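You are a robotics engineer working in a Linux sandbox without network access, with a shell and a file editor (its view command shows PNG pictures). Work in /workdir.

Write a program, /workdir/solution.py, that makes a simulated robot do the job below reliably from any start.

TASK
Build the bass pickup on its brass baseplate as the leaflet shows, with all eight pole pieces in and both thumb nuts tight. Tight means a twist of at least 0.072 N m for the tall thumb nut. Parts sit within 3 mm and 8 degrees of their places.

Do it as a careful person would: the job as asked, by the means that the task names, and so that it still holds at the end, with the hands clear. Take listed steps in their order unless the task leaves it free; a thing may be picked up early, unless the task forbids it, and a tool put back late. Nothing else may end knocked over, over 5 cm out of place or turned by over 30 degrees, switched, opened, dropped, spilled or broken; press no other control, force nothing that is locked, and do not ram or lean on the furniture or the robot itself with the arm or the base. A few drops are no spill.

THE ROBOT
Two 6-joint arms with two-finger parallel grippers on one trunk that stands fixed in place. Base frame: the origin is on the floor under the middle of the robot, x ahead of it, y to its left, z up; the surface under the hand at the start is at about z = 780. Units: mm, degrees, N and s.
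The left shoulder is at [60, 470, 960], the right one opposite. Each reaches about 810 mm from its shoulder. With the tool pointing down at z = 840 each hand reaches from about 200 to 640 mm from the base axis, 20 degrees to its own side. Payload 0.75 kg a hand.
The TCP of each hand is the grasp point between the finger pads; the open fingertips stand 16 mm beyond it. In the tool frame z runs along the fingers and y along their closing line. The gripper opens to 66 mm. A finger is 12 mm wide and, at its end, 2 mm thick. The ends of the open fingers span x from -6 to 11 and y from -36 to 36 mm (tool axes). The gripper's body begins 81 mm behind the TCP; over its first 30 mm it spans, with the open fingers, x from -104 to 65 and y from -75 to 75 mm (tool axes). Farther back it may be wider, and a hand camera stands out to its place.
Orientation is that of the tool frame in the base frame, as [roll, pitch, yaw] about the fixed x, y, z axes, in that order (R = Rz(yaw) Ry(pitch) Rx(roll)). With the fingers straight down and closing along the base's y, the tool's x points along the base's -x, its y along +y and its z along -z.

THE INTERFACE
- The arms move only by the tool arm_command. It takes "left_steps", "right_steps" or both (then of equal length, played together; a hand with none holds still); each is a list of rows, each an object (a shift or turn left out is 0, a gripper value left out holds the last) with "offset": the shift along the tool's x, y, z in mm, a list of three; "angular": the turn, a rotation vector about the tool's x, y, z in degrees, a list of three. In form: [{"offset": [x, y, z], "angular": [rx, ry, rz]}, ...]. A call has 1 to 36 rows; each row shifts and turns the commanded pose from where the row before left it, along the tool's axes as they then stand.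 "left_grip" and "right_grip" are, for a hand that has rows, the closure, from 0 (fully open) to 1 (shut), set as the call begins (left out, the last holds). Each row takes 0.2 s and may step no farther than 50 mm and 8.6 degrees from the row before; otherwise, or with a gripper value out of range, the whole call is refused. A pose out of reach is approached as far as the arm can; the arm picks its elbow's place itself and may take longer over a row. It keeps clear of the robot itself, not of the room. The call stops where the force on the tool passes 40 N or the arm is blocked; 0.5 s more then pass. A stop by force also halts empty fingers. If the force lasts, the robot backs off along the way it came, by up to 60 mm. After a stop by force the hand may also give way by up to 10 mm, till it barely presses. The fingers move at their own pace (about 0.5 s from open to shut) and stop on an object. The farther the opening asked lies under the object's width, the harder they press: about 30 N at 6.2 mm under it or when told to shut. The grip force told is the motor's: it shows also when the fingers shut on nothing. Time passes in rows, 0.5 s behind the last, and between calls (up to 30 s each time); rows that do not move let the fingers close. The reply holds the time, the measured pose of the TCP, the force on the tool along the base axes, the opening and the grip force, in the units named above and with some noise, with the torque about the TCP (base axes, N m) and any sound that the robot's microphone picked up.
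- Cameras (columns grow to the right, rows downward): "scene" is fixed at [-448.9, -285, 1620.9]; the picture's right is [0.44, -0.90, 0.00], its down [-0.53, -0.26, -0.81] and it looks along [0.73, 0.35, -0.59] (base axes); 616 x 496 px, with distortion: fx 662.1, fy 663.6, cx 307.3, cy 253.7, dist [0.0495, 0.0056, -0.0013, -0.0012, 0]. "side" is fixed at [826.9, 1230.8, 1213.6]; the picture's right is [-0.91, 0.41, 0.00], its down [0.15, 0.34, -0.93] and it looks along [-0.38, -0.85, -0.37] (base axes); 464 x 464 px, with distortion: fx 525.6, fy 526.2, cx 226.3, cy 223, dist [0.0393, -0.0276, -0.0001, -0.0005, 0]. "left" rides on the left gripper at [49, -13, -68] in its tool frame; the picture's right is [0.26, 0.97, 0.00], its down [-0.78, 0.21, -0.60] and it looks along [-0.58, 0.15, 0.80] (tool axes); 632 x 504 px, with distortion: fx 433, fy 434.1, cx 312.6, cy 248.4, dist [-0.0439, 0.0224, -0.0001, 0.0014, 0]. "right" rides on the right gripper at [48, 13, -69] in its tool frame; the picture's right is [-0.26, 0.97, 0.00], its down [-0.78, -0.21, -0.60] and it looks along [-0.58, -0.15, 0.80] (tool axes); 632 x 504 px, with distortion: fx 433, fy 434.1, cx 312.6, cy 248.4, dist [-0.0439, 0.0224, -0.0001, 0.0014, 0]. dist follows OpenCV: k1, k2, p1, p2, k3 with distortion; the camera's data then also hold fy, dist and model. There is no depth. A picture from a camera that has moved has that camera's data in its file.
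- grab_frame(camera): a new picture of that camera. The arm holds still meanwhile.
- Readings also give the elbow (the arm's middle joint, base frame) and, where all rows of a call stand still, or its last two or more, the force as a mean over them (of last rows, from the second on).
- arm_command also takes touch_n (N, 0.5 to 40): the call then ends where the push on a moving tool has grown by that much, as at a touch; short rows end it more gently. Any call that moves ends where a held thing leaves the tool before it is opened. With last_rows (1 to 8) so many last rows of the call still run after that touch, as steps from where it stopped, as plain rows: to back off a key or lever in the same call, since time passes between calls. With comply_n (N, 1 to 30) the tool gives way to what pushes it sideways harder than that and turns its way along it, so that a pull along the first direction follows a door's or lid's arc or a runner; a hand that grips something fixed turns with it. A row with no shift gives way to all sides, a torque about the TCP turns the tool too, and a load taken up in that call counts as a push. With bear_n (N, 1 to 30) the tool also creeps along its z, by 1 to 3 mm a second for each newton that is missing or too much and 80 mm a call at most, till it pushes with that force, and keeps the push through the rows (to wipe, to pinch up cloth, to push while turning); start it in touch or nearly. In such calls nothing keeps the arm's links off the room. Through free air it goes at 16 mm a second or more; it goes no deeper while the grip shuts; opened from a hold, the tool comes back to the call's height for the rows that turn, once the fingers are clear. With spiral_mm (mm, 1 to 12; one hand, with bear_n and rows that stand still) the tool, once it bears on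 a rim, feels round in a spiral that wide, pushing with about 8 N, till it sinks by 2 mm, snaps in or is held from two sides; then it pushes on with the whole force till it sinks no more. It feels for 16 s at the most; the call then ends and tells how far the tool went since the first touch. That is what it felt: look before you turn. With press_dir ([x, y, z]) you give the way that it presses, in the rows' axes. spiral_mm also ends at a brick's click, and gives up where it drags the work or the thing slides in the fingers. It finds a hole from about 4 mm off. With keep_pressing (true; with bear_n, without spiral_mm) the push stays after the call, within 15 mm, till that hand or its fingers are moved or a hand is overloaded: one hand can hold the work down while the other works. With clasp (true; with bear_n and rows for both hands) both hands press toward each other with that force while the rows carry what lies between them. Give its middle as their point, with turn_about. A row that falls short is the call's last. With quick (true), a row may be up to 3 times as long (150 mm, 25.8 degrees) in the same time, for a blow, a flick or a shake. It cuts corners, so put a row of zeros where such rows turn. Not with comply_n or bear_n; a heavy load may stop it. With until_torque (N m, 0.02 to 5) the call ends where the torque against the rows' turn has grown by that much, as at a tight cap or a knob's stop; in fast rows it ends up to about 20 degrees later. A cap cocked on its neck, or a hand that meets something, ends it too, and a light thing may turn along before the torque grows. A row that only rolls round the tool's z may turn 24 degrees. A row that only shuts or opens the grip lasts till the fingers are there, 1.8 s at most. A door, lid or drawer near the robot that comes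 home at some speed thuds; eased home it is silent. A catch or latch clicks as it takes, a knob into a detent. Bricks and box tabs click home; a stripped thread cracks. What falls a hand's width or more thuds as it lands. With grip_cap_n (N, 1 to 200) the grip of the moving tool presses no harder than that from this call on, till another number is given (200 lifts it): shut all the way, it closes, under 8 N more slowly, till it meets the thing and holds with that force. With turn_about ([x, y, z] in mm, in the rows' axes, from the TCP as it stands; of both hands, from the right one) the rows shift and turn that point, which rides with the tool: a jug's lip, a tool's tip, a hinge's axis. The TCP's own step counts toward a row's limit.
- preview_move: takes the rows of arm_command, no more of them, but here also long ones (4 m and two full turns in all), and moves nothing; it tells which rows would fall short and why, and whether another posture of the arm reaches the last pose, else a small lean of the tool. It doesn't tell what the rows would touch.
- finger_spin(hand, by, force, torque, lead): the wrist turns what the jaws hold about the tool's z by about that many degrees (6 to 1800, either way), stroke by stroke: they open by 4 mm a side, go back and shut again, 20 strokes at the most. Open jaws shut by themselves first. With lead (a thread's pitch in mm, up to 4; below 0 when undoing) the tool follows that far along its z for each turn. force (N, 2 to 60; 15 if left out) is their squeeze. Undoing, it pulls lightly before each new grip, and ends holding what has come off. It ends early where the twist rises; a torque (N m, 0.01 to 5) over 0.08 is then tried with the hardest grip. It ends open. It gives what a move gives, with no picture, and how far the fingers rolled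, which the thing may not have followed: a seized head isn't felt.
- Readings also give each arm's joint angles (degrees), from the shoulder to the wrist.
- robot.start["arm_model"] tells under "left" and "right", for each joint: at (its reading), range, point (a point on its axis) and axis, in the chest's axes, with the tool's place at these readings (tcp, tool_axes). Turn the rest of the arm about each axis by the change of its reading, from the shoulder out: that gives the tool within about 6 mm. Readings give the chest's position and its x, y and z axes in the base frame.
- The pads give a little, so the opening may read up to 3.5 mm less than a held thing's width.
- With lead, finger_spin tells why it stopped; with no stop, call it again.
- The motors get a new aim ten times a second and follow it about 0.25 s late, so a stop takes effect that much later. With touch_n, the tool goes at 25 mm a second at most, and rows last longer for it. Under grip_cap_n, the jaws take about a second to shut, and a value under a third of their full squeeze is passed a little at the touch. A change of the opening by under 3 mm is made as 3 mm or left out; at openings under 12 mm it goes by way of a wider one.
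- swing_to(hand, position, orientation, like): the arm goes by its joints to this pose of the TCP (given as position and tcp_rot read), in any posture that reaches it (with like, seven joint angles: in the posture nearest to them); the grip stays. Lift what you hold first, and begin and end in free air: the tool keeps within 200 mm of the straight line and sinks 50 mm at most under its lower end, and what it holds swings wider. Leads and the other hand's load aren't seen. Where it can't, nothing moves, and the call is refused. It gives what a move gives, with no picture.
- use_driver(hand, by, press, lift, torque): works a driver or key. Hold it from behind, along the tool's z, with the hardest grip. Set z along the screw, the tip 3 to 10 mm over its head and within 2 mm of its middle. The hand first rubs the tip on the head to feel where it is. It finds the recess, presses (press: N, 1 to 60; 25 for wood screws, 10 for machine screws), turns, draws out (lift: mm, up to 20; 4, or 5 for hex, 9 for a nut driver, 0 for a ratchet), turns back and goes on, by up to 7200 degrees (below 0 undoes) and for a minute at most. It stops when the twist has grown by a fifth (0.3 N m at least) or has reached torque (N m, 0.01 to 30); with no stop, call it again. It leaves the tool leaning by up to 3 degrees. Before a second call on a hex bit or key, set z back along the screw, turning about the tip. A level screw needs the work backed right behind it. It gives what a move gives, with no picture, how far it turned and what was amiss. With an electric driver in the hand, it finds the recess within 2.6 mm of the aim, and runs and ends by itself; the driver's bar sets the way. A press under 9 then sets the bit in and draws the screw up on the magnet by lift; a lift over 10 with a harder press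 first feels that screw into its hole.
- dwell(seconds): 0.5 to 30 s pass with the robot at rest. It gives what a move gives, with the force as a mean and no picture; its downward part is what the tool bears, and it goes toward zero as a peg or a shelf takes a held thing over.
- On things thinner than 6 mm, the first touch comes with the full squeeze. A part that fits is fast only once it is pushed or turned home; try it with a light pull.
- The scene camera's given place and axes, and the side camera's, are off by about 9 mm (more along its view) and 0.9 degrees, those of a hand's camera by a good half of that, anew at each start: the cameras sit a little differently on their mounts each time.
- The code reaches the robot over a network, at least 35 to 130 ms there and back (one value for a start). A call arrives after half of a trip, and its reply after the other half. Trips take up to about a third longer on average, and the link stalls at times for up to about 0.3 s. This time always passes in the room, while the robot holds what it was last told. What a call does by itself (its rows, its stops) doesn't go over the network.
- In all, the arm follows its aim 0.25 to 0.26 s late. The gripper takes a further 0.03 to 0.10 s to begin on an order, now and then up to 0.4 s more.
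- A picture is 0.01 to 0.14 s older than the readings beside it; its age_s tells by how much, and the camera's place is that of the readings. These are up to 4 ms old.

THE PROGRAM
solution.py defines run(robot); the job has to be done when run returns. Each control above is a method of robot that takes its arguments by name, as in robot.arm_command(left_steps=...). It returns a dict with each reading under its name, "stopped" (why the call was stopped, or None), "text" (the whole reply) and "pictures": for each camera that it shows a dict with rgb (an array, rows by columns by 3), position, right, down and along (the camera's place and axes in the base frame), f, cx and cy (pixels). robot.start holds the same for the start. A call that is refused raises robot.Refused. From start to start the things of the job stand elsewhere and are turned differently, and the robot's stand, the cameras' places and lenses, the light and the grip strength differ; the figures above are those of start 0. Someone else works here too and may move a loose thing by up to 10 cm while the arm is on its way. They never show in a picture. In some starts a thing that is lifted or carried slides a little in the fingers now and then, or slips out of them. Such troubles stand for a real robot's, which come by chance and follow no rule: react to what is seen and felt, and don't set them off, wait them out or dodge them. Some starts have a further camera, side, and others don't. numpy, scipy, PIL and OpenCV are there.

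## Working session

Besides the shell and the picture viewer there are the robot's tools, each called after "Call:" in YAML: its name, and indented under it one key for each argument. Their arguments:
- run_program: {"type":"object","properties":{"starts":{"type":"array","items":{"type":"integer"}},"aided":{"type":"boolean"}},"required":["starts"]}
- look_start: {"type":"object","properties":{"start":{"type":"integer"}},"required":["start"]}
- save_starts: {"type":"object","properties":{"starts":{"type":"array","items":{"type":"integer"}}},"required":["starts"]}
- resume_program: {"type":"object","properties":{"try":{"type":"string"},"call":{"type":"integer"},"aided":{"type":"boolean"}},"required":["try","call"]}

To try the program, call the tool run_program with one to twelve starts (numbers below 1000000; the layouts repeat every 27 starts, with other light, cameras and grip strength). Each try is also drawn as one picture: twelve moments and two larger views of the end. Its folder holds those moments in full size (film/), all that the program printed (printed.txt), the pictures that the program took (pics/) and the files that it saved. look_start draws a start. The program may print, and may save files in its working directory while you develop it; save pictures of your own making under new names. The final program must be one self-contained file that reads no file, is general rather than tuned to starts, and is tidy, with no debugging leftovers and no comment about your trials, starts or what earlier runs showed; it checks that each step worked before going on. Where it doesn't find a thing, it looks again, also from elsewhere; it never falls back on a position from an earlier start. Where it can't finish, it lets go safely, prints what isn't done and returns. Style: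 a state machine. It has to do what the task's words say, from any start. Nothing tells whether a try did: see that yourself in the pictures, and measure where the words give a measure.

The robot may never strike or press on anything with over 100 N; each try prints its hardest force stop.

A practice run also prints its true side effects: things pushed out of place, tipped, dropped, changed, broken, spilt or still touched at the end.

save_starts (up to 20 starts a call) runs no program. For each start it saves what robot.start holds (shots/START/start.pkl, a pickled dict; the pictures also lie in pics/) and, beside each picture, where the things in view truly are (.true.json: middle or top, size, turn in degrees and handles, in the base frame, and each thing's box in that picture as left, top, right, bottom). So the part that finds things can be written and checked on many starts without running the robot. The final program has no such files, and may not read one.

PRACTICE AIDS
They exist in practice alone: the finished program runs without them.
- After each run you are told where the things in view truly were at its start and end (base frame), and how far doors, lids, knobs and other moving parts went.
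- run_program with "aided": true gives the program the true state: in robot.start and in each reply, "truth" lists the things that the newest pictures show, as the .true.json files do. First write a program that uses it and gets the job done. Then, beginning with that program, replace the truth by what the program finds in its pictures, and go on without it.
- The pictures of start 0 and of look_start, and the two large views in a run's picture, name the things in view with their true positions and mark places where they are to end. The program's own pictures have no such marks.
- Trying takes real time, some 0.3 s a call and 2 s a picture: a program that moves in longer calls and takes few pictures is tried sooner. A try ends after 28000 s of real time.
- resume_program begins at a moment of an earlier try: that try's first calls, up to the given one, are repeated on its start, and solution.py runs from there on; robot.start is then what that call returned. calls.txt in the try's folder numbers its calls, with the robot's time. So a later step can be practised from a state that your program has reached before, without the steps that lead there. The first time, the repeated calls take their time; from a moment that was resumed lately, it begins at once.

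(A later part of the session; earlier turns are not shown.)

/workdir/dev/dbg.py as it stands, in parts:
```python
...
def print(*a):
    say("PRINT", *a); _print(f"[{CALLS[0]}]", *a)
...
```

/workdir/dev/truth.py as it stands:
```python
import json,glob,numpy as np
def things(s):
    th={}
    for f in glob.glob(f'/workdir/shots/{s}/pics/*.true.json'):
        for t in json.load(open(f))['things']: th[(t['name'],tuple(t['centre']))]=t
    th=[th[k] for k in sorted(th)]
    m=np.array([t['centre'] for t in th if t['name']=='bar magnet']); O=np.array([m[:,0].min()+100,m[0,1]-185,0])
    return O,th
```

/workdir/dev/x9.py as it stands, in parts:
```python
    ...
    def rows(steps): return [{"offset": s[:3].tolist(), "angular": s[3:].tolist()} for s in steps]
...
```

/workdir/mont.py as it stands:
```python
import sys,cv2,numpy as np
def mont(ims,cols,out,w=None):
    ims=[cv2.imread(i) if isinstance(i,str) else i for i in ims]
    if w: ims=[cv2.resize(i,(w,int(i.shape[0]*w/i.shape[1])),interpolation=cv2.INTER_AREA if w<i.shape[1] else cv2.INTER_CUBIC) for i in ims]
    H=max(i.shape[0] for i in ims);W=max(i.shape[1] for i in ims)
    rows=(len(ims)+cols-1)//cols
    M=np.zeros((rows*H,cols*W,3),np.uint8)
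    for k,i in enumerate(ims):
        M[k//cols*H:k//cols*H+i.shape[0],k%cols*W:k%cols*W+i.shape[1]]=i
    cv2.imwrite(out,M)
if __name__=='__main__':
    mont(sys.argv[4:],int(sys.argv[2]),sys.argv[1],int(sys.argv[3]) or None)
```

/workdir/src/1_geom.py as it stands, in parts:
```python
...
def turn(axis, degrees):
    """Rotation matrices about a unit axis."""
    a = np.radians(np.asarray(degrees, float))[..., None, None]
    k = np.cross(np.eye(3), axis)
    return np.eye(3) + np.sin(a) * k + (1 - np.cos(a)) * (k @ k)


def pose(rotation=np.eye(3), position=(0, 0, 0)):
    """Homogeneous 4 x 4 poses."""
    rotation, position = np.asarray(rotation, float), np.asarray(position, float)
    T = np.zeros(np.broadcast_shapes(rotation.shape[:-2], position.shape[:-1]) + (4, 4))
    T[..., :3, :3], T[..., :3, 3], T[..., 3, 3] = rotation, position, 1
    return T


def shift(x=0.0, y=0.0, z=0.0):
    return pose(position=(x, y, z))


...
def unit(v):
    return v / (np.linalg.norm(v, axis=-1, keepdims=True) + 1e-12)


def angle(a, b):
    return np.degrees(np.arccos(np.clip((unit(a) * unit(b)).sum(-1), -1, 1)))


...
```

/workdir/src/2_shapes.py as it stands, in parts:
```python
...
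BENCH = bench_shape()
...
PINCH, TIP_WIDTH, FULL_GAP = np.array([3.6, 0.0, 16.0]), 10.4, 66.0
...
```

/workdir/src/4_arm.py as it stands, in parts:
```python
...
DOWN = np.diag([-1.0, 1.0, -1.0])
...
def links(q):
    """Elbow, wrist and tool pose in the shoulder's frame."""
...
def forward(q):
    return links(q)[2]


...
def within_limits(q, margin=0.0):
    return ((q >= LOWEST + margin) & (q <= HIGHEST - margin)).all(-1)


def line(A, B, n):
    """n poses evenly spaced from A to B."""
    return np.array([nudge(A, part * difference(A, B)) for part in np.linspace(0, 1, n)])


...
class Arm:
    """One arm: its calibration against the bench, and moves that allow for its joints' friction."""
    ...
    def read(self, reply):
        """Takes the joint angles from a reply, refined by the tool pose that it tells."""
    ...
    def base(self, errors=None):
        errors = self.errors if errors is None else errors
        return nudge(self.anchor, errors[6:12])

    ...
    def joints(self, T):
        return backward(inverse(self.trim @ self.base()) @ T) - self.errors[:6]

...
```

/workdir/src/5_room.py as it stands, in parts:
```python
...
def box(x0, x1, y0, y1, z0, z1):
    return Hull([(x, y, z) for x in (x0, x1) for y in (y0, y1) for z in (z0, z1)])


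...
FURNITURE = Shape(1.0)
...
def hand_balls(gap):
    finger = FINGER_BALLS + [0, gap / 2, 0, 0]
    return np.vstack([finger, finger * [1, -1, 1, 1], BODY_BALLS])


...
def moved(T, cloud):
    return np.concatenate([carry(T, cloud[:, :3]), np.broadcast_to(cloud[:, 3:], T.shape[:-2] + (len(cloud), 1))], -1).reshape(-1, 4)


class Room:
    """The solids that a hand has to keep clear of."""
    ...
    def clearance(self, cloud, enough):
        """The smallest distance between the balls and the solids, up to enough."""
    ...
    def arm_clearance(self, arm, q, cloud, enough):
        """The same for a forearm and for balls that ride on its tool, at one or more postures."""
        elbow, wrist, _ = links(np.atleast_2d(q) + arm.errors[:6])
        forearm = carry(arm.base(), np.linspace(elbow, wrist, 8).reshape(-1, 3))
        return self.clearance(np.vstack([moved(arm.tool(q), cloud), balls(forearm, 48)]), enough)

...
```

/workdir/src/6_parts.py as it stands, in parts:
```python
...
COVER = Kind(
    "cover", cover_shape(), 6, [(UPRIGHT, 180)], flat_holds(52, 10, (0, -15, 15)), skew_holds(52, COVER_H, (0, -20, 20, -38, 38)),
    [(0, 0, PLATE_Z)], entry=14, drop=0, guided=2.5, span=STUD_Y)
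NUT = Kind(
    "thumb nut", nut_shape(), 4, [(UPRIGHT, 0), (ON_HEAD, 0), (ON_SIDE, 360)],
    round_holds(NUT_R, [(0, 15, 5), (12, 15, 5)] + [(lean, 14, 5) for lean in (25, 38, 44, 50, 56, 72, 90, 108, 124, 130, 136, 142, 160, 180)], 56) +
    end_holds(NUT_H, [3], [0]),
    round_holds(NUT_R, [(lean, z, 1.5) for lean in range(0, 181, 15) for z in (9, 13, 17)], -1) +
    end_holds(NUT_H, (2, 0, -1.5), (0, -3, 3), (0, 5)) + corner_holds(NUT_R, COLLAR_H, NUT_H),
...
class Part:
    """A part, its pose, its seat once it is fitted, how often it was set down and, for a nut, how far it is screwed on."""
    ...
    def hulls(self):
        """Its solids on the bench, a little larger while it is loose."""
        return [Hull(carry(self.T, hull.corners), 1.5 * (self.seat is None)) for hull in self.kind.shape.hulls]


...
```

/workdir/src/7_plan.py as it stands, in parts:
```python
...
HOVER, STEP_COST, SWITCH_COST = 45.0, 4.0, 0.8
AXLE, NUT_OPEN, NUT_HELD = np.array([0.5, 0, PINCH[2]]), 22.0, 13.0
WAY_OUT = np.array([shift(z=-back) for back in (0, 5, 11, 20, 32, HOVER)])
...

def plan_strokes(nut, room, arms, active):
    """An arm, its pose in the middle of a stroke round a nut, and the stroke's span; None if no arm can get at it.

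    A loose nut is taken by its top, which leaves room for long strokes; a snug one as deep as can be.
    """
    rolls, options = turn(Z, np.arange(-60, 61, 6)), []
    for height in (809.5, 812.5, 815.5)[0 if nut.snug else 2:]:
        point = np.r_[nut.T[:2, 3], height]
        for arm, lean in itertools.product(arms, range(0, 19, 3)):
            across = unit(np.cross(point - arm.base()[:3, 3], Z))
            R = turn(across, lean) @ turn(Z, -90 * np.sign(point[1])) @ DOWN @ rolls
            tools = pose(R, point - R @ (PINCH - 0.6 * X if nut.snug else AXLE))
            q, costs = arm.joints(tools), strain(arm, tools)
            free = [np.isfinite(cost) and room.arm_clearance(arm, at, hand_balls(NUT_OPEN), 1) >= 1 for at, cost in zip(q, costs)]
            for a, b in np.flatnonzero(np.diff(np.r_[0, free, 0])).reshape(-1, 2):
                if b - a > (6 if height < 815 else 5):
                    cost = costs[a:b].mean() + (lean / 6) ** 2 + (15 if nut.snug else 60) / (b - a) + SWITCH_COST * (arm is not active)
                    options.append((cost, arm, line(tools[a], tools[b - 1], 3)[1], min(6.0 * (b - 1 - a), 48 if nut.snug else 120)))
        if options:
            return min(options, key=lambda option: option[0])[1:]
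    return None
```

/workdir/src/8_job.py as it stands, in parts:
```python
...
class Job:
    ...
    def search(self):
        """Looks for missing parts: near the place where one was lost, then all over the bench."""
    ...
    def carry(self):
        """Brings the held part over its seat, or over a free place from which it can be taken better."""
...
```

```bash
cd /workdir && export OPENBLAS_NUM_THREADS=1; cat > dev/w2.py <<'E'
exec(open('dev/load.py').read())
import collections,re
P=pickle.load(open('runs/020_start7/probe.pkl','rb'))
P.append((np.array([-38.73,-15.21,155.06,26.77,37.09,131.07]),"robot's body short by 0.1 mm"))
S=shift(60,470,960); cloud=hand_balls(66); rows=[]
plat=Room([box(-700,195,-900,900,700,840)])
for q,t in P:
    bad="robot's body" in t
    if not bad and 'every' not in t: continue
    T=S@forward(q); c=moved(T,cloud); el,wr,_=links(q); wr=wr+S[:3,3]; el=el+S[:3,3]
    axis=(np.hypot(c[:,0]-60,c[:,1]-470)-c[:,3]); k=axis.argmin()
    short=float(re.search(r'short by ([\d.]+)',t).group(1)) if bad else 0
    rows.append((bad,short,plat.clearance(c,200),axis.min(),c[k,2],(c[:,0]-c[:,3]).min(),c[c[:,0].argmin(),1],c[c[:,0].argmin(),2],*wr,*T[:3,3],q[2],q[4],q[5]))
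R=np.array(rows); pickle.dump(R,open('v/R.pkl','wb'))
print('bad short plat axis z@axis minx y z wrist(3) tcp(3) q3 q5 q6')
B=R[R[:,0]>0]; 
for r in B[B[:,1].argsort()][:45]: print(r.round().astype(int).tolist())
G=R[R[:,0]==0]; print('good, nearest'); 
for r in G[G[:,2].argsort()][:12]: print(r.round().astype(int).tolist())
print()
for r in G[G[:,3].argsort()][:12]: print(r.round().astype(int).tolist())
E
python dev/w2.py
```

```text
bad short plat axis z@axis minx y z wrist(3) tcp(3) q3 q5 q6
[1, 0, 17, 74, 960, 103, 370, 952, 194, 362, 1036, 244, 392, 845, 155, 37, 131]
[1, 3, -11, 102, 945, 141, 407, 945, 184, 416, 959, 265, 283, 833, 165, 43, 56]
[1, 4, -14, 115, 962, 134, 369, 944, 210, 360, 1028, 220, 350, 829, 153, 33, -133]
[1, 4, -17, 321, 950, 93, 107, 950, 199, 94, 1013, 205, 92, 814, 107, 48, 129]
[1, 5, -15, 211, 898, 120, 220, 908, 170, 182, 1022, 206, 251, 838, 129, 59, -64]
[1, 5, -17, 178, 920, 135, 242, 854, 181, 303, 950, 309, 218, 823, 151, 36, -48]
[1, 6, -13, 87, 872, 143, 501, 868, 222, 534, 1001, 209, 468, 813, 157, 42, 34]
[1, 6, -15, 110, 893, 120, 305, 859, 159, 321, 975, 274, 395, 830, 157, 47, 19]
[1, 7, -23, 269, 810, 172, 108, 810, 253, 79, 932, 251, 229, 800, 99, 88, 52]
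[1, 7, -14, 132, 875, 154, 291, 865, 225, 304, 966, 265, 417, 807, 146, 51, 48]
[1, 7, -10, 321, 989, 90, 77, 921, 141, 23, 1006, 205, 134, 852, 94, 87, -160]
[1, 7, -15, 188, 926, 53, 210, 980, 91, 196, 999, 207, 236, 842, 136, 55, -155]
[1, 8, -10, 184, 935, 124, 244, 966, 202, 267, 1046, 205, 262, 847, 140, 42, 3]
[1, 10, -16, 116, 896, 100, 318, 952, 207, 337, 1013, 208, 343, 814, 152, 34, 112]
[1, 12, 8, 69, 977, 115, 428, 977, 174, 474, 1062, 206, 452, 866, 162, 46, 53]
[1, 12, -17, 322, 946, 137, 123, 947, 214, 106, 1029, 217, 97, 829, 108, 48, -125]
[1, 13, -32, 351, 878, 113, 9, 946, 142, 34, 966, 237, 82, 797, 97, 62, -92]
[1, 13, -18, 259, 926, 128, 204, 932, 186, 189, 1028, 207, 123, 841, 128, 23, -99]
[1, 14, -30, 133, 886, 54, 273, 844, 87, 246, 960, 229, 316, 839, 147, 61, 30]
[1, 15, -19, 159, 881, 114, 278, 892, 158, 241, 990, 237, 312, 820, 142, 50, 10]
[1, 15, -21, 217, 909, 138, 244, 907, 217, 204, 1020, 212, 222, 821, 129, 47, -112]
[1, 16, -18, 113, 893, 152, 367, 887, 241, 397, 996, 226, 368, 799, 153, 30, 92]
[1, 16, -22, 142, 802, 151, 307, 837, 241, 242, 949, 209, 366, 796, 134, 64, -105]
[1, 16, -23, 189, 893, 123, 219, 880, 188, 163, 954, 218, 318, 832, 125, 80, -25]
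[1, 17, -20, 159, 884, 140, 274, 902, 216, 240, 980, 228, 346, 812, 136, 59, -9]
[1, 18, -19, 311, 950, 150, 129, 892, 229, 48, 980, 228, 157, 813, 94, 82, -165]
[1, 18, -21, 252, 882, 142, 152, 879, 203, 123, 970, 236, 240, 811, 115, 72, -28]
[1, 18, -22, 118, 983, 93, 346, 972, 134, 345, 991, 228, 293, 823, 163, 17, -103]
[1, 19, -20, 97, 890, 142, 392, 890, 224, 395, 1008, 222, 400, 808, 155, 32, 77]
[1, 19, -3, 84, 927, 140, 495, 927, 216, 594, 999, 211, 474, 839, 152, 60, 109]
[1, 19, -30, 266, 909, 43, 108, 847, 87, 88, 960, 206, 179, 829, 113, 75, 43]
[1, 19, -24, 212, 904, 134, 252, 942, 206, 214, 1021, 207, 218, 822, 132, 41, -107]
[1, 19, -26, 350, 885, 36, 43, 855, 83, 15, 965, 208, 81, 824, 94, 76, 57]
[1, 20, -25, 91, 877, 73, 310, 863, 118, 339, 974, 241, 351, 817, 164, 36, 1]
[1, 20, -22, 184, 944, 136, 253, 935, 166, 275, 959, 321, 231, 841, 148, 42, 32]
[1, 21, -22, 146, 909, 132, 334, 910, 214, 343, 1027, 210, 306, 831, 150, 33, 57]
[1, 21, -19, 320, 896, 82, 48, 965, 123, 44, 984, 219, 126, 830, 101, 74, 28]
[1, 24, -21, 103, 883, 157, 433, 883, 274, 450, 1011, 205, 442, 823, 148, 53, -126]
[1, 24, -25, 155, 916, 133, 296, 911, 224, 281, 1022, 208, 309, 825, 141, 47, -125]
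[1, 26, -20, 126, 812, 175, 415, 816, 335, 427, 964, 211, 405, 809, 136, 65, 111]
[1, 26, -35, 117, 886, 64, 305, 924, 96, 293, 952, 245, 313, 820, 156, 49, -12]
[1, 27, -19, 74, 905, 99, 382, 986, 139, 367, 1001, 221, 369, 819, 165, 23, -136]
[1, 30, -31, 119, 907, 59, 298, 970, 93, 271, 978, 208, 340, 830, 152, 54, -30]
[1, 30, -2, 85, 879, 138, 419, 888, 180, 468, 1001, 227, 411, 816, 167, 21, 53]
[1, 30, -26, 210, 944, 108, 258, 922, 140, 248, 950, 263, 175, 810, 145, 33, -111]
good, nearest
[0, 0, -19, 244, 909, 98, 152, 968, 130, 121, 966, 241, 217, 832, 119, 71, -107]
[0, 0, -19, 131, 934, 123, 322, 911, 249, 272, 976, 213, 384, 814, 138, 63, 133]
[0, 0, -19, 394, 916, 110, -3, 966, 138, -35, 961, 255, 66, 834, 76, 90, -88]
[0, 0, -16, 260, 932, 148, 153, 851, 206, 210, 953, 225, 86, 798, 132, 16, 58]
[0, 0, -15, 105, 877, 156, 424, 854, 250, 499, 957, 216, 373, 806, 154, 49, 46]
[0, 0, -15, 326, 910, 136, 45, 924, 220, 102, 995, 249, 100, 798, 108, 43, 61]
[0, 0, -15, 166, 881, 97, 254, 907, 201, 190, 934, 215, 349, 814, 129, 75, 97]
[0, 0, -15, 249, 860, 149, 216, 906, 180, 188, 920, 324, 256, 799, 130, 57, -36]
[0, 0, -14, 153, 899, 152, 289, 864, 232, 336, 992, 219, 269, 804, 149, 26, -19]
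[0, 0, -14, 182, 915, 141, 226, 952, 206, 276, 1030, 214, 260, 831, 142, 35, -13]
[0, 0, -13, 345, 803, 157, 63, 899, 236, -3, 948, 239, 134, 803, 78, 96, -136]
[0, 0, -13, 172, 907, 110, 248, 908, 226, 245, 1004, 210, 293, 811, 136, 50, 98]

[0, 0, 9, 45, 988, 72, 425, 988, 168, 441, 1066, 207, 408, 873, 162, 43, 156]
[0, 0, 12, 59, 1051, 110, 422, 935, 140, 407, 1061, 206, 395, 873, 164, 39, -50]
[0, 0, -5, 67, 936, 119, 418, 925, 242, 401, 1009, 213, 454, 819, 152, 47, 155]
[0, 0, 22, 87, 975, 140, 429, 932, 250, 440, 1033, 249, 418, 835, 152, 39, 167]
[0, 0, 20, 90, 997, 148, 413, 966, 216, 432, 1076, 217, 434, 877, 153, 53, -52]
[0, 0, -7, 90, 960, 144, 414, 959, 222, 426, 1041, 227, 430, 841, 155, 41, -100]
[0, 0, 12, 91, 965, 150, 459, 965, 218, 452, 1056, 249, 453, 859, 156, 38, -76]
[0, 0, -12, 91, 954, 128, 403, 951, 199, 384, 1038, 220, 394, 839, 156, 38, -101]
[0, 0, 3, 97, 972, 127, 395, 923, 176, 352, 1035, 212, 402, 845, 156, 46, -72]
[0, 0, 15, 98, 1023, 140, 403, 947, 199, 464, 1022, 248, 338, 874, 162, 41, -21]
[0, 0, 5, 99, 954, 134, 384, 926, 183, 390, 1047, 220, 366, 852, 159, 32, -47]
[0, 0, 21, 100, 911, 157, 447, 911, 239, 391, 985, 301, 453, 806, 153, 28, 133]
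```

View /workdir/start0/pics/000_scene.png

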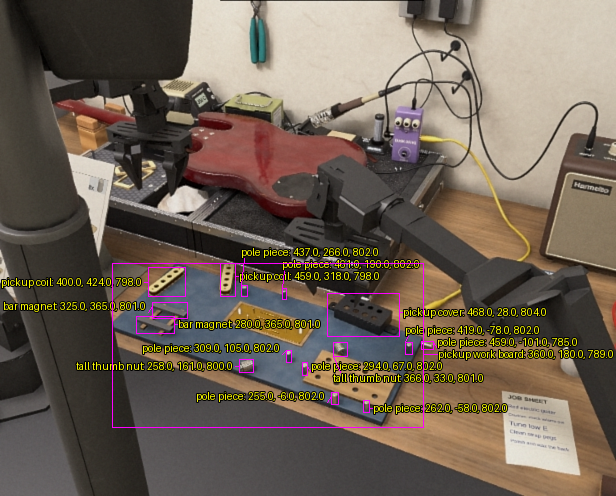

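```bash
cd /workdir && for r in runs/018_* runs/019_start{18,9,7}; do echo "## $r"; grep -h "strokes \(left\|right\)\|tight \(True\|False\)\|twist" $r/log.txt | sed 's/\[ */[ /g; s/\]/ ]/g' | awk '/strokes/{last=$6" "$7" "$9; next} /twist/{ if(!t){printf "   %s: ", last; t=1}; printf "%.0f ", $12; next} /tight/{print ""; t=0}' | head -3; done | cut -c1-200; cat src/6_parts.py | sed -n '/^def fit_part/,/^def find_parts/p' | head -120
```

```text
## runs/018_start2
   left 36.0 9: 0 0 1 1 1 1 1 1 1 1 1 0 1 1 1 1 1 1 1 1 1 1 
   left 48.0 0: 3 3 3 3 3 3 3 3 3 3 
## runs/018_start26
   left 48.0 3: 2 2 2 2 3 3 3 3 3 3 3 4 4 4 4 4 4 4 4 5 5 5 5 4 4 4 5 5 5 5 5 5 5 5 
   left 36.0 0: 2 3 3 3 3 3 3 
## runs/018_start3
   right 48.0 0: 1 1 1 2 2 2 2 2 2 2 2 2 3 3 3 3 3 3 3 3 3 4 3 3 3 3 3 3 3 3 
## runs/018_start6
   right 48.0 0: 2 2 2 2 2 2 2 
   left 48.0 9: 4 4 4 5 4 4 
## runs/019_start18
   left 48.0 0: 2 2 2 2 3 3 3 3 3 
   left 36.0 3: 1 2 2 2 2 2 2 
## runs/019_start9
   left 48 9: 2 2 2 2 2 2 2 4 3 3 3 
   right 48.0 3: 5 6 6 6 6 6 6 6 6 
## runs/019_start7
   right 48 12: 1 1 2 2 2 2 2 3 3 3 4 4 3 3 3 4 4 4 5 
def fit_part(views, kind, T, parts, reaches, shifts=None, turns=None):
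    """Fits a part. Unless told otherwise it is free to slide and turn, and to rise and tilt only if it may be propped up."""
    centre = kind.centre(T)
    if shifts is None:
        brink = not kind.round and inside(BOARD, centre, kind.radius / 4) and not inside(BOARD, centre, -kind.radius / 8)
        level = np.abs(T[2, :3]).max() > np.cos(np.radians(2.5)) and not brink
        shifts, turns = ([3, 3, 0.1], [0.05, 0.05, 2]) if level else ([3, 3, 0.3 * len(views)], [0.5 * len(views)] * 2 + [2])
    views = [view for view in views if view.within(view.project(centre), -kind.radius * view.focal[0] / view.depth(centre))]
    near = [part for part in parts if np.linalg.norm(part.centre - centre) < part.kind.radius + kind.radius + 40]
    return fit_pose(views, kind.shape, T, spread(np.eye(4), shifts, turns), reaches, occluders(near) + [(BENCH, np.eye(4))], pivot=centre)


# Ways in which a part may have slipped in the fingers, and those by which a makeshift hold may have righted it.
SLIPS = np.vstack([STILL, np.outer([-30, -15, 15, 30], np.eye(6)[4]), np.outer([-6, -3, 3, 6], np.eye(6)[0]), np.outer([-3, 4, 8], np.eye(6)[2])])
SWIVELS = np.vstack([np.outer([-60, -45, -30, -15, 15, 30, 45, 60], np.eye(6)[k]) for k in (3, 5)])


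def fit_held(view, kind, held, parts, makeshift):
    """How a part sits in the fingers, given how it sat before. A picture tells little about a pole piece's tilt."""
    hand, others = view.T @ inverse(view.mount), occluders(parts) + [(BENCH, np.eye(4))]
    swivel, (pitch, reluctance) = 8 if makeshift else 0.7, (2, 0.3) if kind is POLE else (8, 0)

    def fit(start, shifts, turns, reaches):
        return fit_pose([view], kind.shape, hand @ start, spread(hand, shifts, turns), reaches, others, pivot=carry(hand, PINCH[None])[0], margin=1.2)

    def worth(fit):
        return fit.merit + (3 + 0.1 * fit.seen) * (fit is firm) - reluctance * angle(fit.T[:3, 2], firm.T[:3, 2])

    best = firm = fit(held, [0.5, 0.3, 0.5], [0.5, 0.4, 0.5], (5, 3, 2))
    if firm.share < 0.85:
        starts = [nudge(shift(*PINCH), step) @ shift(*-PINCH) @ held for step in (np.vstack([SLIPS, SWIVELS]) if makeshift else SLIPS)]
        starts += [held @ pose(ON_HEAD, 2 * NUT.middle)] * (kind is NUT)
        fits = [fit(start, [3, 0.3 + swivel / 4, 3], [swivel, pitch, swivel], (14, 9, 5, 3, 2)) for start in starts]
        best = max([firm] + [f for f in fits if f.share > 0.55], key=worth)
    note("held", kind.name + " slid" * (best is not firm), held, best, hand, view.arm)  #dev
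    return inverse(hand) @ best.T


def shows_top(views, T):
    """Whether the steepest picture shows the flat, evenly bright top of a pole piece, not a dark hole or a rounded side."""
    top, rim = (carry(T, at_height(ring, z)) for ring, z in ((np.vstack([circle(1.2), circle(2.4)]), POLE_H), (circle(7.5), COIL_H)))
    view = min((view for view in views if view.sees(np.vstack([top, rim])).all()), key=lambda v: angle(v.eye - top[0], Z), default=None)
    if view is None:
        return False
    top, rim = (view.image[tuple(view.project(points).round().astype(int).T[::-1])].min(1) for points in (top, rim))
    low, middle, high = np.percentile(top, [12, 50, 88])
    return middle > 0.55 * np.median(rim) and high - low < 0.25 * middle


def fit_seated(views, part, parts):
    """The pose of a part that should be in its seat, or close above it; None if it is not to be seen there.

    Several pictures also tell whether a magnet rides on a rail, or a coil on such a magnet.
    """
    kind = part.kind
    tight = ([0.3, 0.3, 0.3], [0.6, 0.6, 0.1]) if kind.round else ([1.5, 1.5, 0.3], [0.3, 0.3, 1])
    loose = ([0.3, 0.3, 1], [0.6, 0.6, 0.1]) if kind.round else ([3, 3, 3], [6, 6, 3])

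    def near(T):
        return max((fit_part(views, kind, shift(x) @ T, parts, (5, 3, 2), *tight) for x in (0, -0.8, 0.8)), key=lambda fit: fit.merit)

    best = first = near(part.T)
    if first.share < (0.5 if kind.round else 0.6 if kind is MAGNET else 0.75):
        raised = [fit_part(views, kind, shift(z=height) @ part.T, parts, (4, 3, 2) if kind.round else (20, 14, 8, 5, 3, 2), *loose)
                  for height in np.linspace(0, kind.entry, 4)]
        best = max([first] + raised, key=lambda fit: fit.merit + 0.08 * fit.seen * (fit is first))
    if kind in (MAGNET, COIL) and len(views) > 1:
        canted = [near(shift(z=1.4) @ part.T @ pose(turn(X, roll), kind.middle) @ shift(*-kind.middle)) for roll in (-12, 12)]
        note("cant", "%.2f" % best.share, *["%.2f" % fit.share for fit in canted], len(views))  #dev
        best = max([best] + canted, key=lambda fit: fit.share + 0.05 * (fit is best))
    note("seated", part, best, first)  #dev
    return best.T if best.share > 0.45 and best.met > 15 and (kind is not POLE or shows_top(views, best.T)) else None


class Clues:
    """The edges of a picture that neither the bench nor a known part explains, without the lens's distortion."""

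    def __init__(self, view, parts):
        self.view = copy.copy(view)
        self.K = np.array([[view.focal[0], 0, view.centre[0]], [0, view.focal[1], view.centre[1]], Z])
        self.view.image, self.view.lens = cv2.undistort(view.image, self.K, view.lens), np.zeros(5)
        view, self.edges = self.view, self.view.thin_edges()
        self.blind = view.silhouette(view.fingers, view.T @ inverse(view.mount), 3)
        self.blind[:3] = self.blind[-3:] = self.blind[:, :3] = self.blind[:, -3:] = True
        work = [part for part in parts if part.seat is not None and not part.kind.round]
        for shape, T in [(BENCH, np.eye(4))] + [(part.kind.shape, part.T) for part in work]:
            self.erase(view.trace(shape, T, occluders([part for part in work if part.T is not T]), exact=False))
        self.distances = np.array([np.minimum(8 * cv2.distanceTransform(
            ((self.edges < 0) | ((self.edges - b + 1) % BINS > 2)).astype(np.uint8), cv2.DIST_L2, 3), 254) for b in range(BINS)], np.uint8)
        grey = cv2.morphologyEx(np.exp(-((warm(view.image) - 0.025) / 0.06) ** 2), cv2.MORPH_OPEN, np.ones((3, 3)))
        self.gleam = cv2.morphologyEx(grey, cv2.MORPH_TOPHAT, np.ones((int(26 * view.focal[0] / (view.eye[2] - 810)) | 1,) * 2))
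        self.explain([part for part in parts if part not in work])

    def erase(self, trace):
        lengths = 0.6 * trace.lengths * self.view.focal[0] / self.view.depth(trace.points)
        along = trace.normals[:, ::-1] * [-1, 1] * lengths[:, None]
        strokes = np.round(np.stack([trace.pixels - along, trace.pixels + along], 1)).astype(np.int32)
        for b in range(BINS):
            mask = cv2.polylines(np.zeros(self.edges.shape, np.uint8), list(strokes[(trace.bins() - b + 1) % BINS < 3]), False, 1, 3)
            self.edges[(mask > 0) & (self.edges == b)] = -1

    def explain(self, parts):
        for part in parts:
            self.blind |= self.view.silhouette(part.kind.shape.hulls, part.T, 3)
        self.edges[self.blind], self.distances[:, self.blind] = -1, 255

    def shine(self, patches, poses):
        """For each pose, how much grey there is where steel would mirror the room, and how much there could be."""
        points, normals = carry(poses, patches[:, :3]), patches[:, 3:6] @ np.swapaxes(poses[:, :3, :3], 1, 2)
        sight = unit(self.view.eye - points)
        facing = np.einsum("nsi,nsi->ns", sight, normals)
        skyward = np.clip(5 * (2 * facing * normals[..., 2] - sight[..., 2]), -0.4, 1)
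        u, v = np.moveaxis(np.clip(self.view.project(points) + 0.5, 0, np.array(self.edges.shape[::-1]) - 1).astype(int), -1, 0)
        weights = skyward * np.maximum(facing, 0) * patches[:, 6] * ~self.blind[v, u]
        return np.array([(weights * self.gleam[v, u]).sum(1), np.maximum(weights, 0).sum(1)])

    def busy(self, points, radius):
        """How much edge there is round each point, in radii; nan where the point is not seen."""
        sums, pixels = cv2.integral((self.edges >= 0).astype(np.uint8)), self.view.project(points)
        size = radius * self.view.focal[0] / np.maximum(self.view.depth(points), 30)
```

```bash
cd /workdir && export OPENBLAS_NUM_THREADS=1; cp -r src /tmp/src_ctx7 2>/dev/null; mkdir -p dev/bak && cp -r src dev/bak/src_019; cat dev/ed.py dev/p1.py dev/load.py; cat > /tmp/e1.py <<'E'
exec(open('dev/ed.py').read())
s=open('src/7_plan.py').read()
s=s[:s.index('def plan_strokes')]+'''def plan_strokes(nut, room, arms, active):
    """An arm, its pose in the middle of a stroke round a nut, and the stroke's span; None if no arm can get at it.

    A loose nut is taken by its top, which leaves room for long strokes; a snug one deeper. The hand leans no more than
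    its reach demands: jaws that are canted, or change their cant in a stroke, lever the baseplate out of its frame.
    """
    rolls, best, least = turn(Z, np.arange(-60, 61, 6)), None, np.inf
    heights, axle, haste, longest = ((810.5, 813, 815.5), PINCH - 0.6 * X, 15, 8) if nut.snug else ((815.5,), AXLE, 60, 20)
    for lean, height, arm, yaw in itertools.product(range(13), heights, arms, (-90, 90)):
        point, outlay = np.r_[nut.T[:2, 3], height], (lean / 5) ** 2 + (height - heights[0]) / 3 + SWITCH_COST * (arm is not active)
        R = turn(unit(np.cross(point - arm.base()[:3, 3], Z)), lean) @ turn(Z, yaw) @ DOWN @ rolls
        tools = pose(R, point - R @ axle)
        q, cants = arm.joints(np.array([tools, tools @ WAY_OUT[-1]])), 90 - angle(R[:, :, 1], Z)
        if outlay + haste / longest > least:
            continue
        free = [reached and room.arm_clearance(arm, at, hand_balls(NUT_OPEN), 1) >= 1 for at, reached in zip(q[0], within_limits(q, 2).all(0))]
        for a, b in itertools.combinations(range(len(rolls)), 2):
            if 6 <= b - a <= longest and all(free[a:b + 1]):
                some = cants[a:b + 1]
                cost = outlay + (np.abs(some).max() / 4) ** 2 + (np.ptp(some) / 2) ** 2 + haste / (b - a) + (30 / q[0, a, 2]) ** 2
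                if cost < least:
                    best, least = (arm, line(tools[a], tools[b], 3)[1], 6.0 * (b - a)), cost
    return best
'''
open('src/7_plan.py','w').write(s)
E
python /tmp/e1.py; cat > dev/p2.py <<'E'
exec(open('dev/load.py').read())
import time
class R: 
    def __init__(s,n): s.start=pickle.load(open(f'shots/{n}/start.pkl','rb'))
for s in map(int,sys.argv[1:]):
    O,_=things(s); rob=R(s); arms=[Arm(rob,h,O*[1,1,0]) for h in ('left','right')]
    parts=[Part(COVER,shift(-0.7,0.7)@COVER.seats[0],0)]; out=[]; t=time.process_time()
    for k in (0,1):
        for snug in (False,True):
            nut=Part(NUT,NUT.seats[k],k); nut.snug=snug
            room=Room(FURNITURE.hulls+BENCH.hulls+parts[0].hulls())
            r=plan_strokes(nut,room,arms,arms[0])
            if r is None: out.append('NONE'); continue
            a,M,span=r; c=[90-angle((M@pose(turn(Z,d)))[:3,1],Z) for d in (-span/2,0,span/2)]
            out.append('%s%d l%.0f z%.0f c%.0f/%.0f q3 %.0f x%+.0f|'%(a.hand[0],span,angle(M[:3,2],-Z),carry(M,PINCH[None])[0,2],c[0],c[2],a.joints(M)[2],M[1,0]*np.sign(nut.T[1,3])))
    print(s,*out,'%.1fs'%(time.process_time()-t))
E
python dev/p2.py 0 1 2 3 7 8 9 10 11 12 14 25 26
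```

```text
def sub(path, old, new):
    path='/workdir/src/'+path if '/' not in path else path
    s=open(path).read(); assert s.count(old)==1,(path,old,s.count(old)); open(path,'w').write(s.replace(old,new))
def between(path, a, b, new):
    path='/workdir/src/'+path if '/' not in path else path
    s=open(path).read(); assert s.count(a)==1,(a,s.count(a)); i=s.index(a); j=s.index(b,i+1) if b else len(s); open(path,'w').write(s[:i]+new+s[j:])
exec(open('dev/load.py').read())
KN={'bar magnet':MAGNET,'pickup coil':COIL,'pole piece':POLE,'pickup cover':COVER,'tall thumb nut':NUT}
def truth_parts(O,th):
    P=[]
    for t in th:
        k=KN.get(t['name'])
        if not k: continue
        c=np.array(t['centre'])-O; tilt=t['tilt']
        if k.round: rest=UPRIGHT if tilt<30 else ON_HEAD if tilt>150 else ON_SIDE
        else: rest=UPRIGHT if tilt<60 else ON_SIDE
        z=798 if k is MAGNET else BOARD_Z if inside(BOARD,c) else TABLE_Z
        P.append(Part(k,k.resting(rest,np.array([[c[0],c[1],t['yaw'],z]]))[0]))
        if tilt<2 and not k.round: P[-1].T=pose(turn(Z,t['yaw']),[c[0],c[1],c[2]-k.middle[2]])
    return P
class R0: pass
def note(w,*a):
    global last
    if w=='plan': last=a
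    if w=='route': ROUTES.append(a)
ROUTES=[]
def go(room,arm,q,cloud,rng,out):
    t=time.process_time()
    try: room.route(arm,q,cloud,rng)
    except Setback: out.append('NOWAY'); ROUTES.append((9,0,0,0))
    t=time.process_time()-t
    if ROUTES[-1][0]!=0.2 or t>1: out.append('(route %s %.1fs)'%(ROUTES[-1],t))
    arm.q=q
if __name__=='__main__':
  for s in map(int,sys.argv[1:]):
    O,th=things(s); r=R0(); r.start=pickle.load(open(f'shots/{s}/start.pkl','rb')); parts=truth_parts(O,th)
    arms=[Arm(r,h,O) for h in('left','right')]; plat=box(-700,195-O[0],-900,900,700,840); active=arms[1]
    def room_without(x): return Room(FURNITURE.hulls+BENCH.hulls+[plat]+[h for p in parts if p is not x for h in p.hulls()])
    out=[]; t0=time.process_time(); rng=np.random.default_rng(1)
    for k in ORDER:
        n=0
        while any(p.kind is k and p.seat is None for p in parts) and n<24:
            t=plan_take(k,parts,room_without,arms,active,rng); n+=1
            if t is None: out.append('FAIL:%s%s'%(k.name,[(p.centre.round(),p.T[:3,2].round(1)) for p in parts if p.kind is k and p.seat is None])); break
            mk=t.target is None; h=inverse(t.part.T)@t.take.tool; seat=t.seat
            if not plan_put(t,inverse(h),t.take.width,parts,room_without(t.part),rng): out.append('NOPUT:'+k.name); break
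            if t.arm is not active or n==1 and k is MAGNET: t.arm.q=backward(pose(DOWN,(210,0,150)))
            go(room_without(None),t.arm,t.arm.joints(t.take.tool@shift(z=-HOVER)),hand_balls(t.take.opening),rng,out)
            t.arm.q=t.arm.joints(shift(z=HOVER)@t.take.tool)
            go(room_without(t.part),t.arm,t.arm.joints(shift(z=HOVER)@t.put.tool),np.vstack([hand_balls(t.take.width),moved(inverse(h),t.part.kind.balls)]),rng,out)
            t.arm.q=t.arm.joints(t.put.tool@shift(z=-HOVER))
            active=t.arm; t.part.T,t.part.seat=t.target,t.seat
            if not k.round and t.target[2,2]<.99: t.part.T=k.resting(UPRIGHT,np.array([[*k.centre(t.target)[:2],np.degrees(np.arctan2(t.target[1,0],t.target[0,0])),BOARD_Z]]))[0]
            txt='%s%s%s%d/%d'%(k.name[0] if k is not COVER else 'V',t.arm.hand[0].upper(),'*' if mk else '~' if t.seat is None else '',angle(t.take.tool[:3,2],-Z).round(),angle(t.put.tool[:3,2],-Z).round())+('!' if t.take.opening-t.take.width<5 else '')+('?' if seat!=t.seat else '')
            if mk: txt+='(w%.0f tip%.0f at%s)'%(t.take.width,np.degrees(np.arcsin(h[2,1])),carry(h,PINCH[None])[0].round())
            if mk or t.seat is None or k is MAGNET or '?' in txt: out.append(txt)
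    for p in parts:
        if p.kind is NUT and p.seat is not None:
            for p.snug in (False,True):
                st=plan_strokes(p,room_without(p),arms,active); out.append('S:'+('%s/l%.0f/s%.0f/z%.0f'%(st[0].hand[0],angle(st[1][:3,2],-Z),st[2],carry(st[1],PINCH[None])[0,2]-800) if st else 'FAIL'))
    print(s,'%.0fs'%(time.process_time()-t0),*out,flush=True)
import sys,pickle,json,time,glob,os
sys.path[:0]=['/workdir','/workdir/dev']
for f in sorted(glob.glob('/workdir/src/*.py')): exec(compile(open(f).read(),f,'exec'))
from mont import mont
from truth import things
np.set_printoptions(suppress=True,linewidth=220,precision=2)
def note(*a): pass
import functools
@functools.lru_cache(None)
def getlog(run): return pickle.load(open(f'/workdir/runs/{run}/log.pkl','rb'))
@functools.lru_cache(None)
def picfiles(run):
    fs=sorted(glob.glob(f"/workdir/runs/{run}/pics/*.png"),key=lambda f:int(os.path.basename(f).split('_')[0]))
    return dict(zip([e[1] for e in getlog(run) if e[0]=='view'][::-1],fs[::-1]))
def getview(run,d):
    f=picfiles(run)[d['call']]
    v=View(dict(rgb=cv2.imread(f)[...,::-1],f=d['focal'][0],fy=d['focal'][1],cx=d['centre'][0],cy=d['centre'][1],dist=d['lens'],right=d['T'][:3,0],down=d['T'][:3,1],along=d['T'][:3,2],position=d['T'][:3,3]))
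    v.mount,v.fingers,v.q,v.gap,v.call=d['mount'],finger_hulls(d['gap']),d['q'],d['gap'],d['call']; return v
def draw(v,items,scale=1,crop=None,exact=True):
    o,size=np.zeros(2),np.array(v.rgb.shape[1::-1])
    if crop is not None: o=v.project(np.array(crop[0],float))-crop[1]; size=np.array([2*crop[1]]*2)
    im=cv2.warpAffine(np.ascontiguousarray(v.rgb[...,::-1]),np.c_[np.eye(2)*scale,-o*scale],tuple((size*scale).astype(int)),flags=cv2.INTER_CUBIC)
    for k,(s,T) in enumerate(items):
        for u in v.trace(s,T,exact=exact).pixels: cv2.circle(im,tuple(((u-o)*scale).round().astype(int)),0 if scale<2 else 1,(0,0,255) if s is BENCH else (0,255,0),-1)
    return im
0 l90 l0 z816 c0/0 q3 86 x+1| l48 l0 z810 c0/0 q3 87 x+1| l96 l0 z816 c0/0 q3 109 x+1| l36 l0 z810 c0/0 q3 110 x-1| 0.8s
1 r120 l0 z816 c0/0 q3 63 x+1| r48 l0 z810 c0/0 q3 64 x-1| l96 l0 z816 c0/0 q3 80 x+1| l36 l0 z810 c0/0 q3 81 x-1| 1.0s
2 l96 l0 z816 c0/0 q3 59 x+1| l48 l0 z810 c0/0 q3 60 x+1| l96 l0 z816 c0/0 q3 86 x+1| l36 l0 z810 c0/0 q3 86 x-1| 0.8s
3 r120 l0 z816 c0/0 q3 78 x+1| r48 l0 z810 c0/0 q3 79 x-1| r60 l2 z816 c2/1 q3 38 x+1| r36 l1 z811 c1/0 q3 37 x+1| 1.5s
7 l84 l0 z816 c0/0 q3 73 x+1| l48 l0 z810 c0/0 q3 74 x+1| l96 l0 z816 c0/0 q3 101 x+1| l36 l0 z810 c0/0 q3 102 x-1| 0.8s
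8 r120 l0 z816 c0/0 q3 78 x+1| r48 l0 z810 c0/0 q3 79 x-1| l96 l0 z816 c0/0 q3 66 x+1| l36 l0 z810 c0/0 q3 67 x-1| 0.7s
9 r120 l0 z816 c0/0 q3 48 x+1| r48 l0 z810 c0/0 q3 49 x-1| l78 l3 z815 c1/3 q3 36 x+1| l36 l2 z811 c-1/-2 q3 35 x-1| 1.0s
10 l48 l7 z816 c-4/-7 q3 32 x+1| l36 l7 z813 c-3/-6 q3 34 x+1| l96 l0 z816 c0/0 q3 67 x+1| l36 l0 z810 c0/0 q3 68 x-1| 1.3s
11 r120 l0 z816 c0/0 q3 47 x+1| r48 l0 z810 c0/0 q3 49 x-1| l96 l0 z816 c0/0 q3 68 x+1| l36 l0 z810 c0/0 q3 69 x-1| 0.8s
12 r120 l0 z816 c0/0 q3 40 x+1| l48 l0 z810 c0/0 q3 55 x-1| l96 l0 z816 c0/0 q3 92 x+1| l36 l0 z810 c0/0 q3 93 x-1| 0.9s
14 l90 l0 z816 c0/0 q3 74 x+1| l48 l0 z810 c0/0 q3 75 x+1| l96 l0 z816 c0/0 q3 98 x+1| l36 l0 z810 c0/0 q3 99 x-1| 0.8s
25 l84 l0 z816 c0/0 q3 38 x+1| l48 l0 z810 c0/0 q3 40 x+1| l96 l0 z816 c0/0 q3 81 x+1| l36 l0 z810 c0/0 q3 81 x-1| 0.8s
26 l90 l0 z816 c0/0 q3 40 x+1| l48 l0 z810 c0/0 q3 42 x+1| l96 l0 z816 c0/0 q3 77 x+1| l36 l0 z810 c0/0 q3 78 x-1| 0.9s
```

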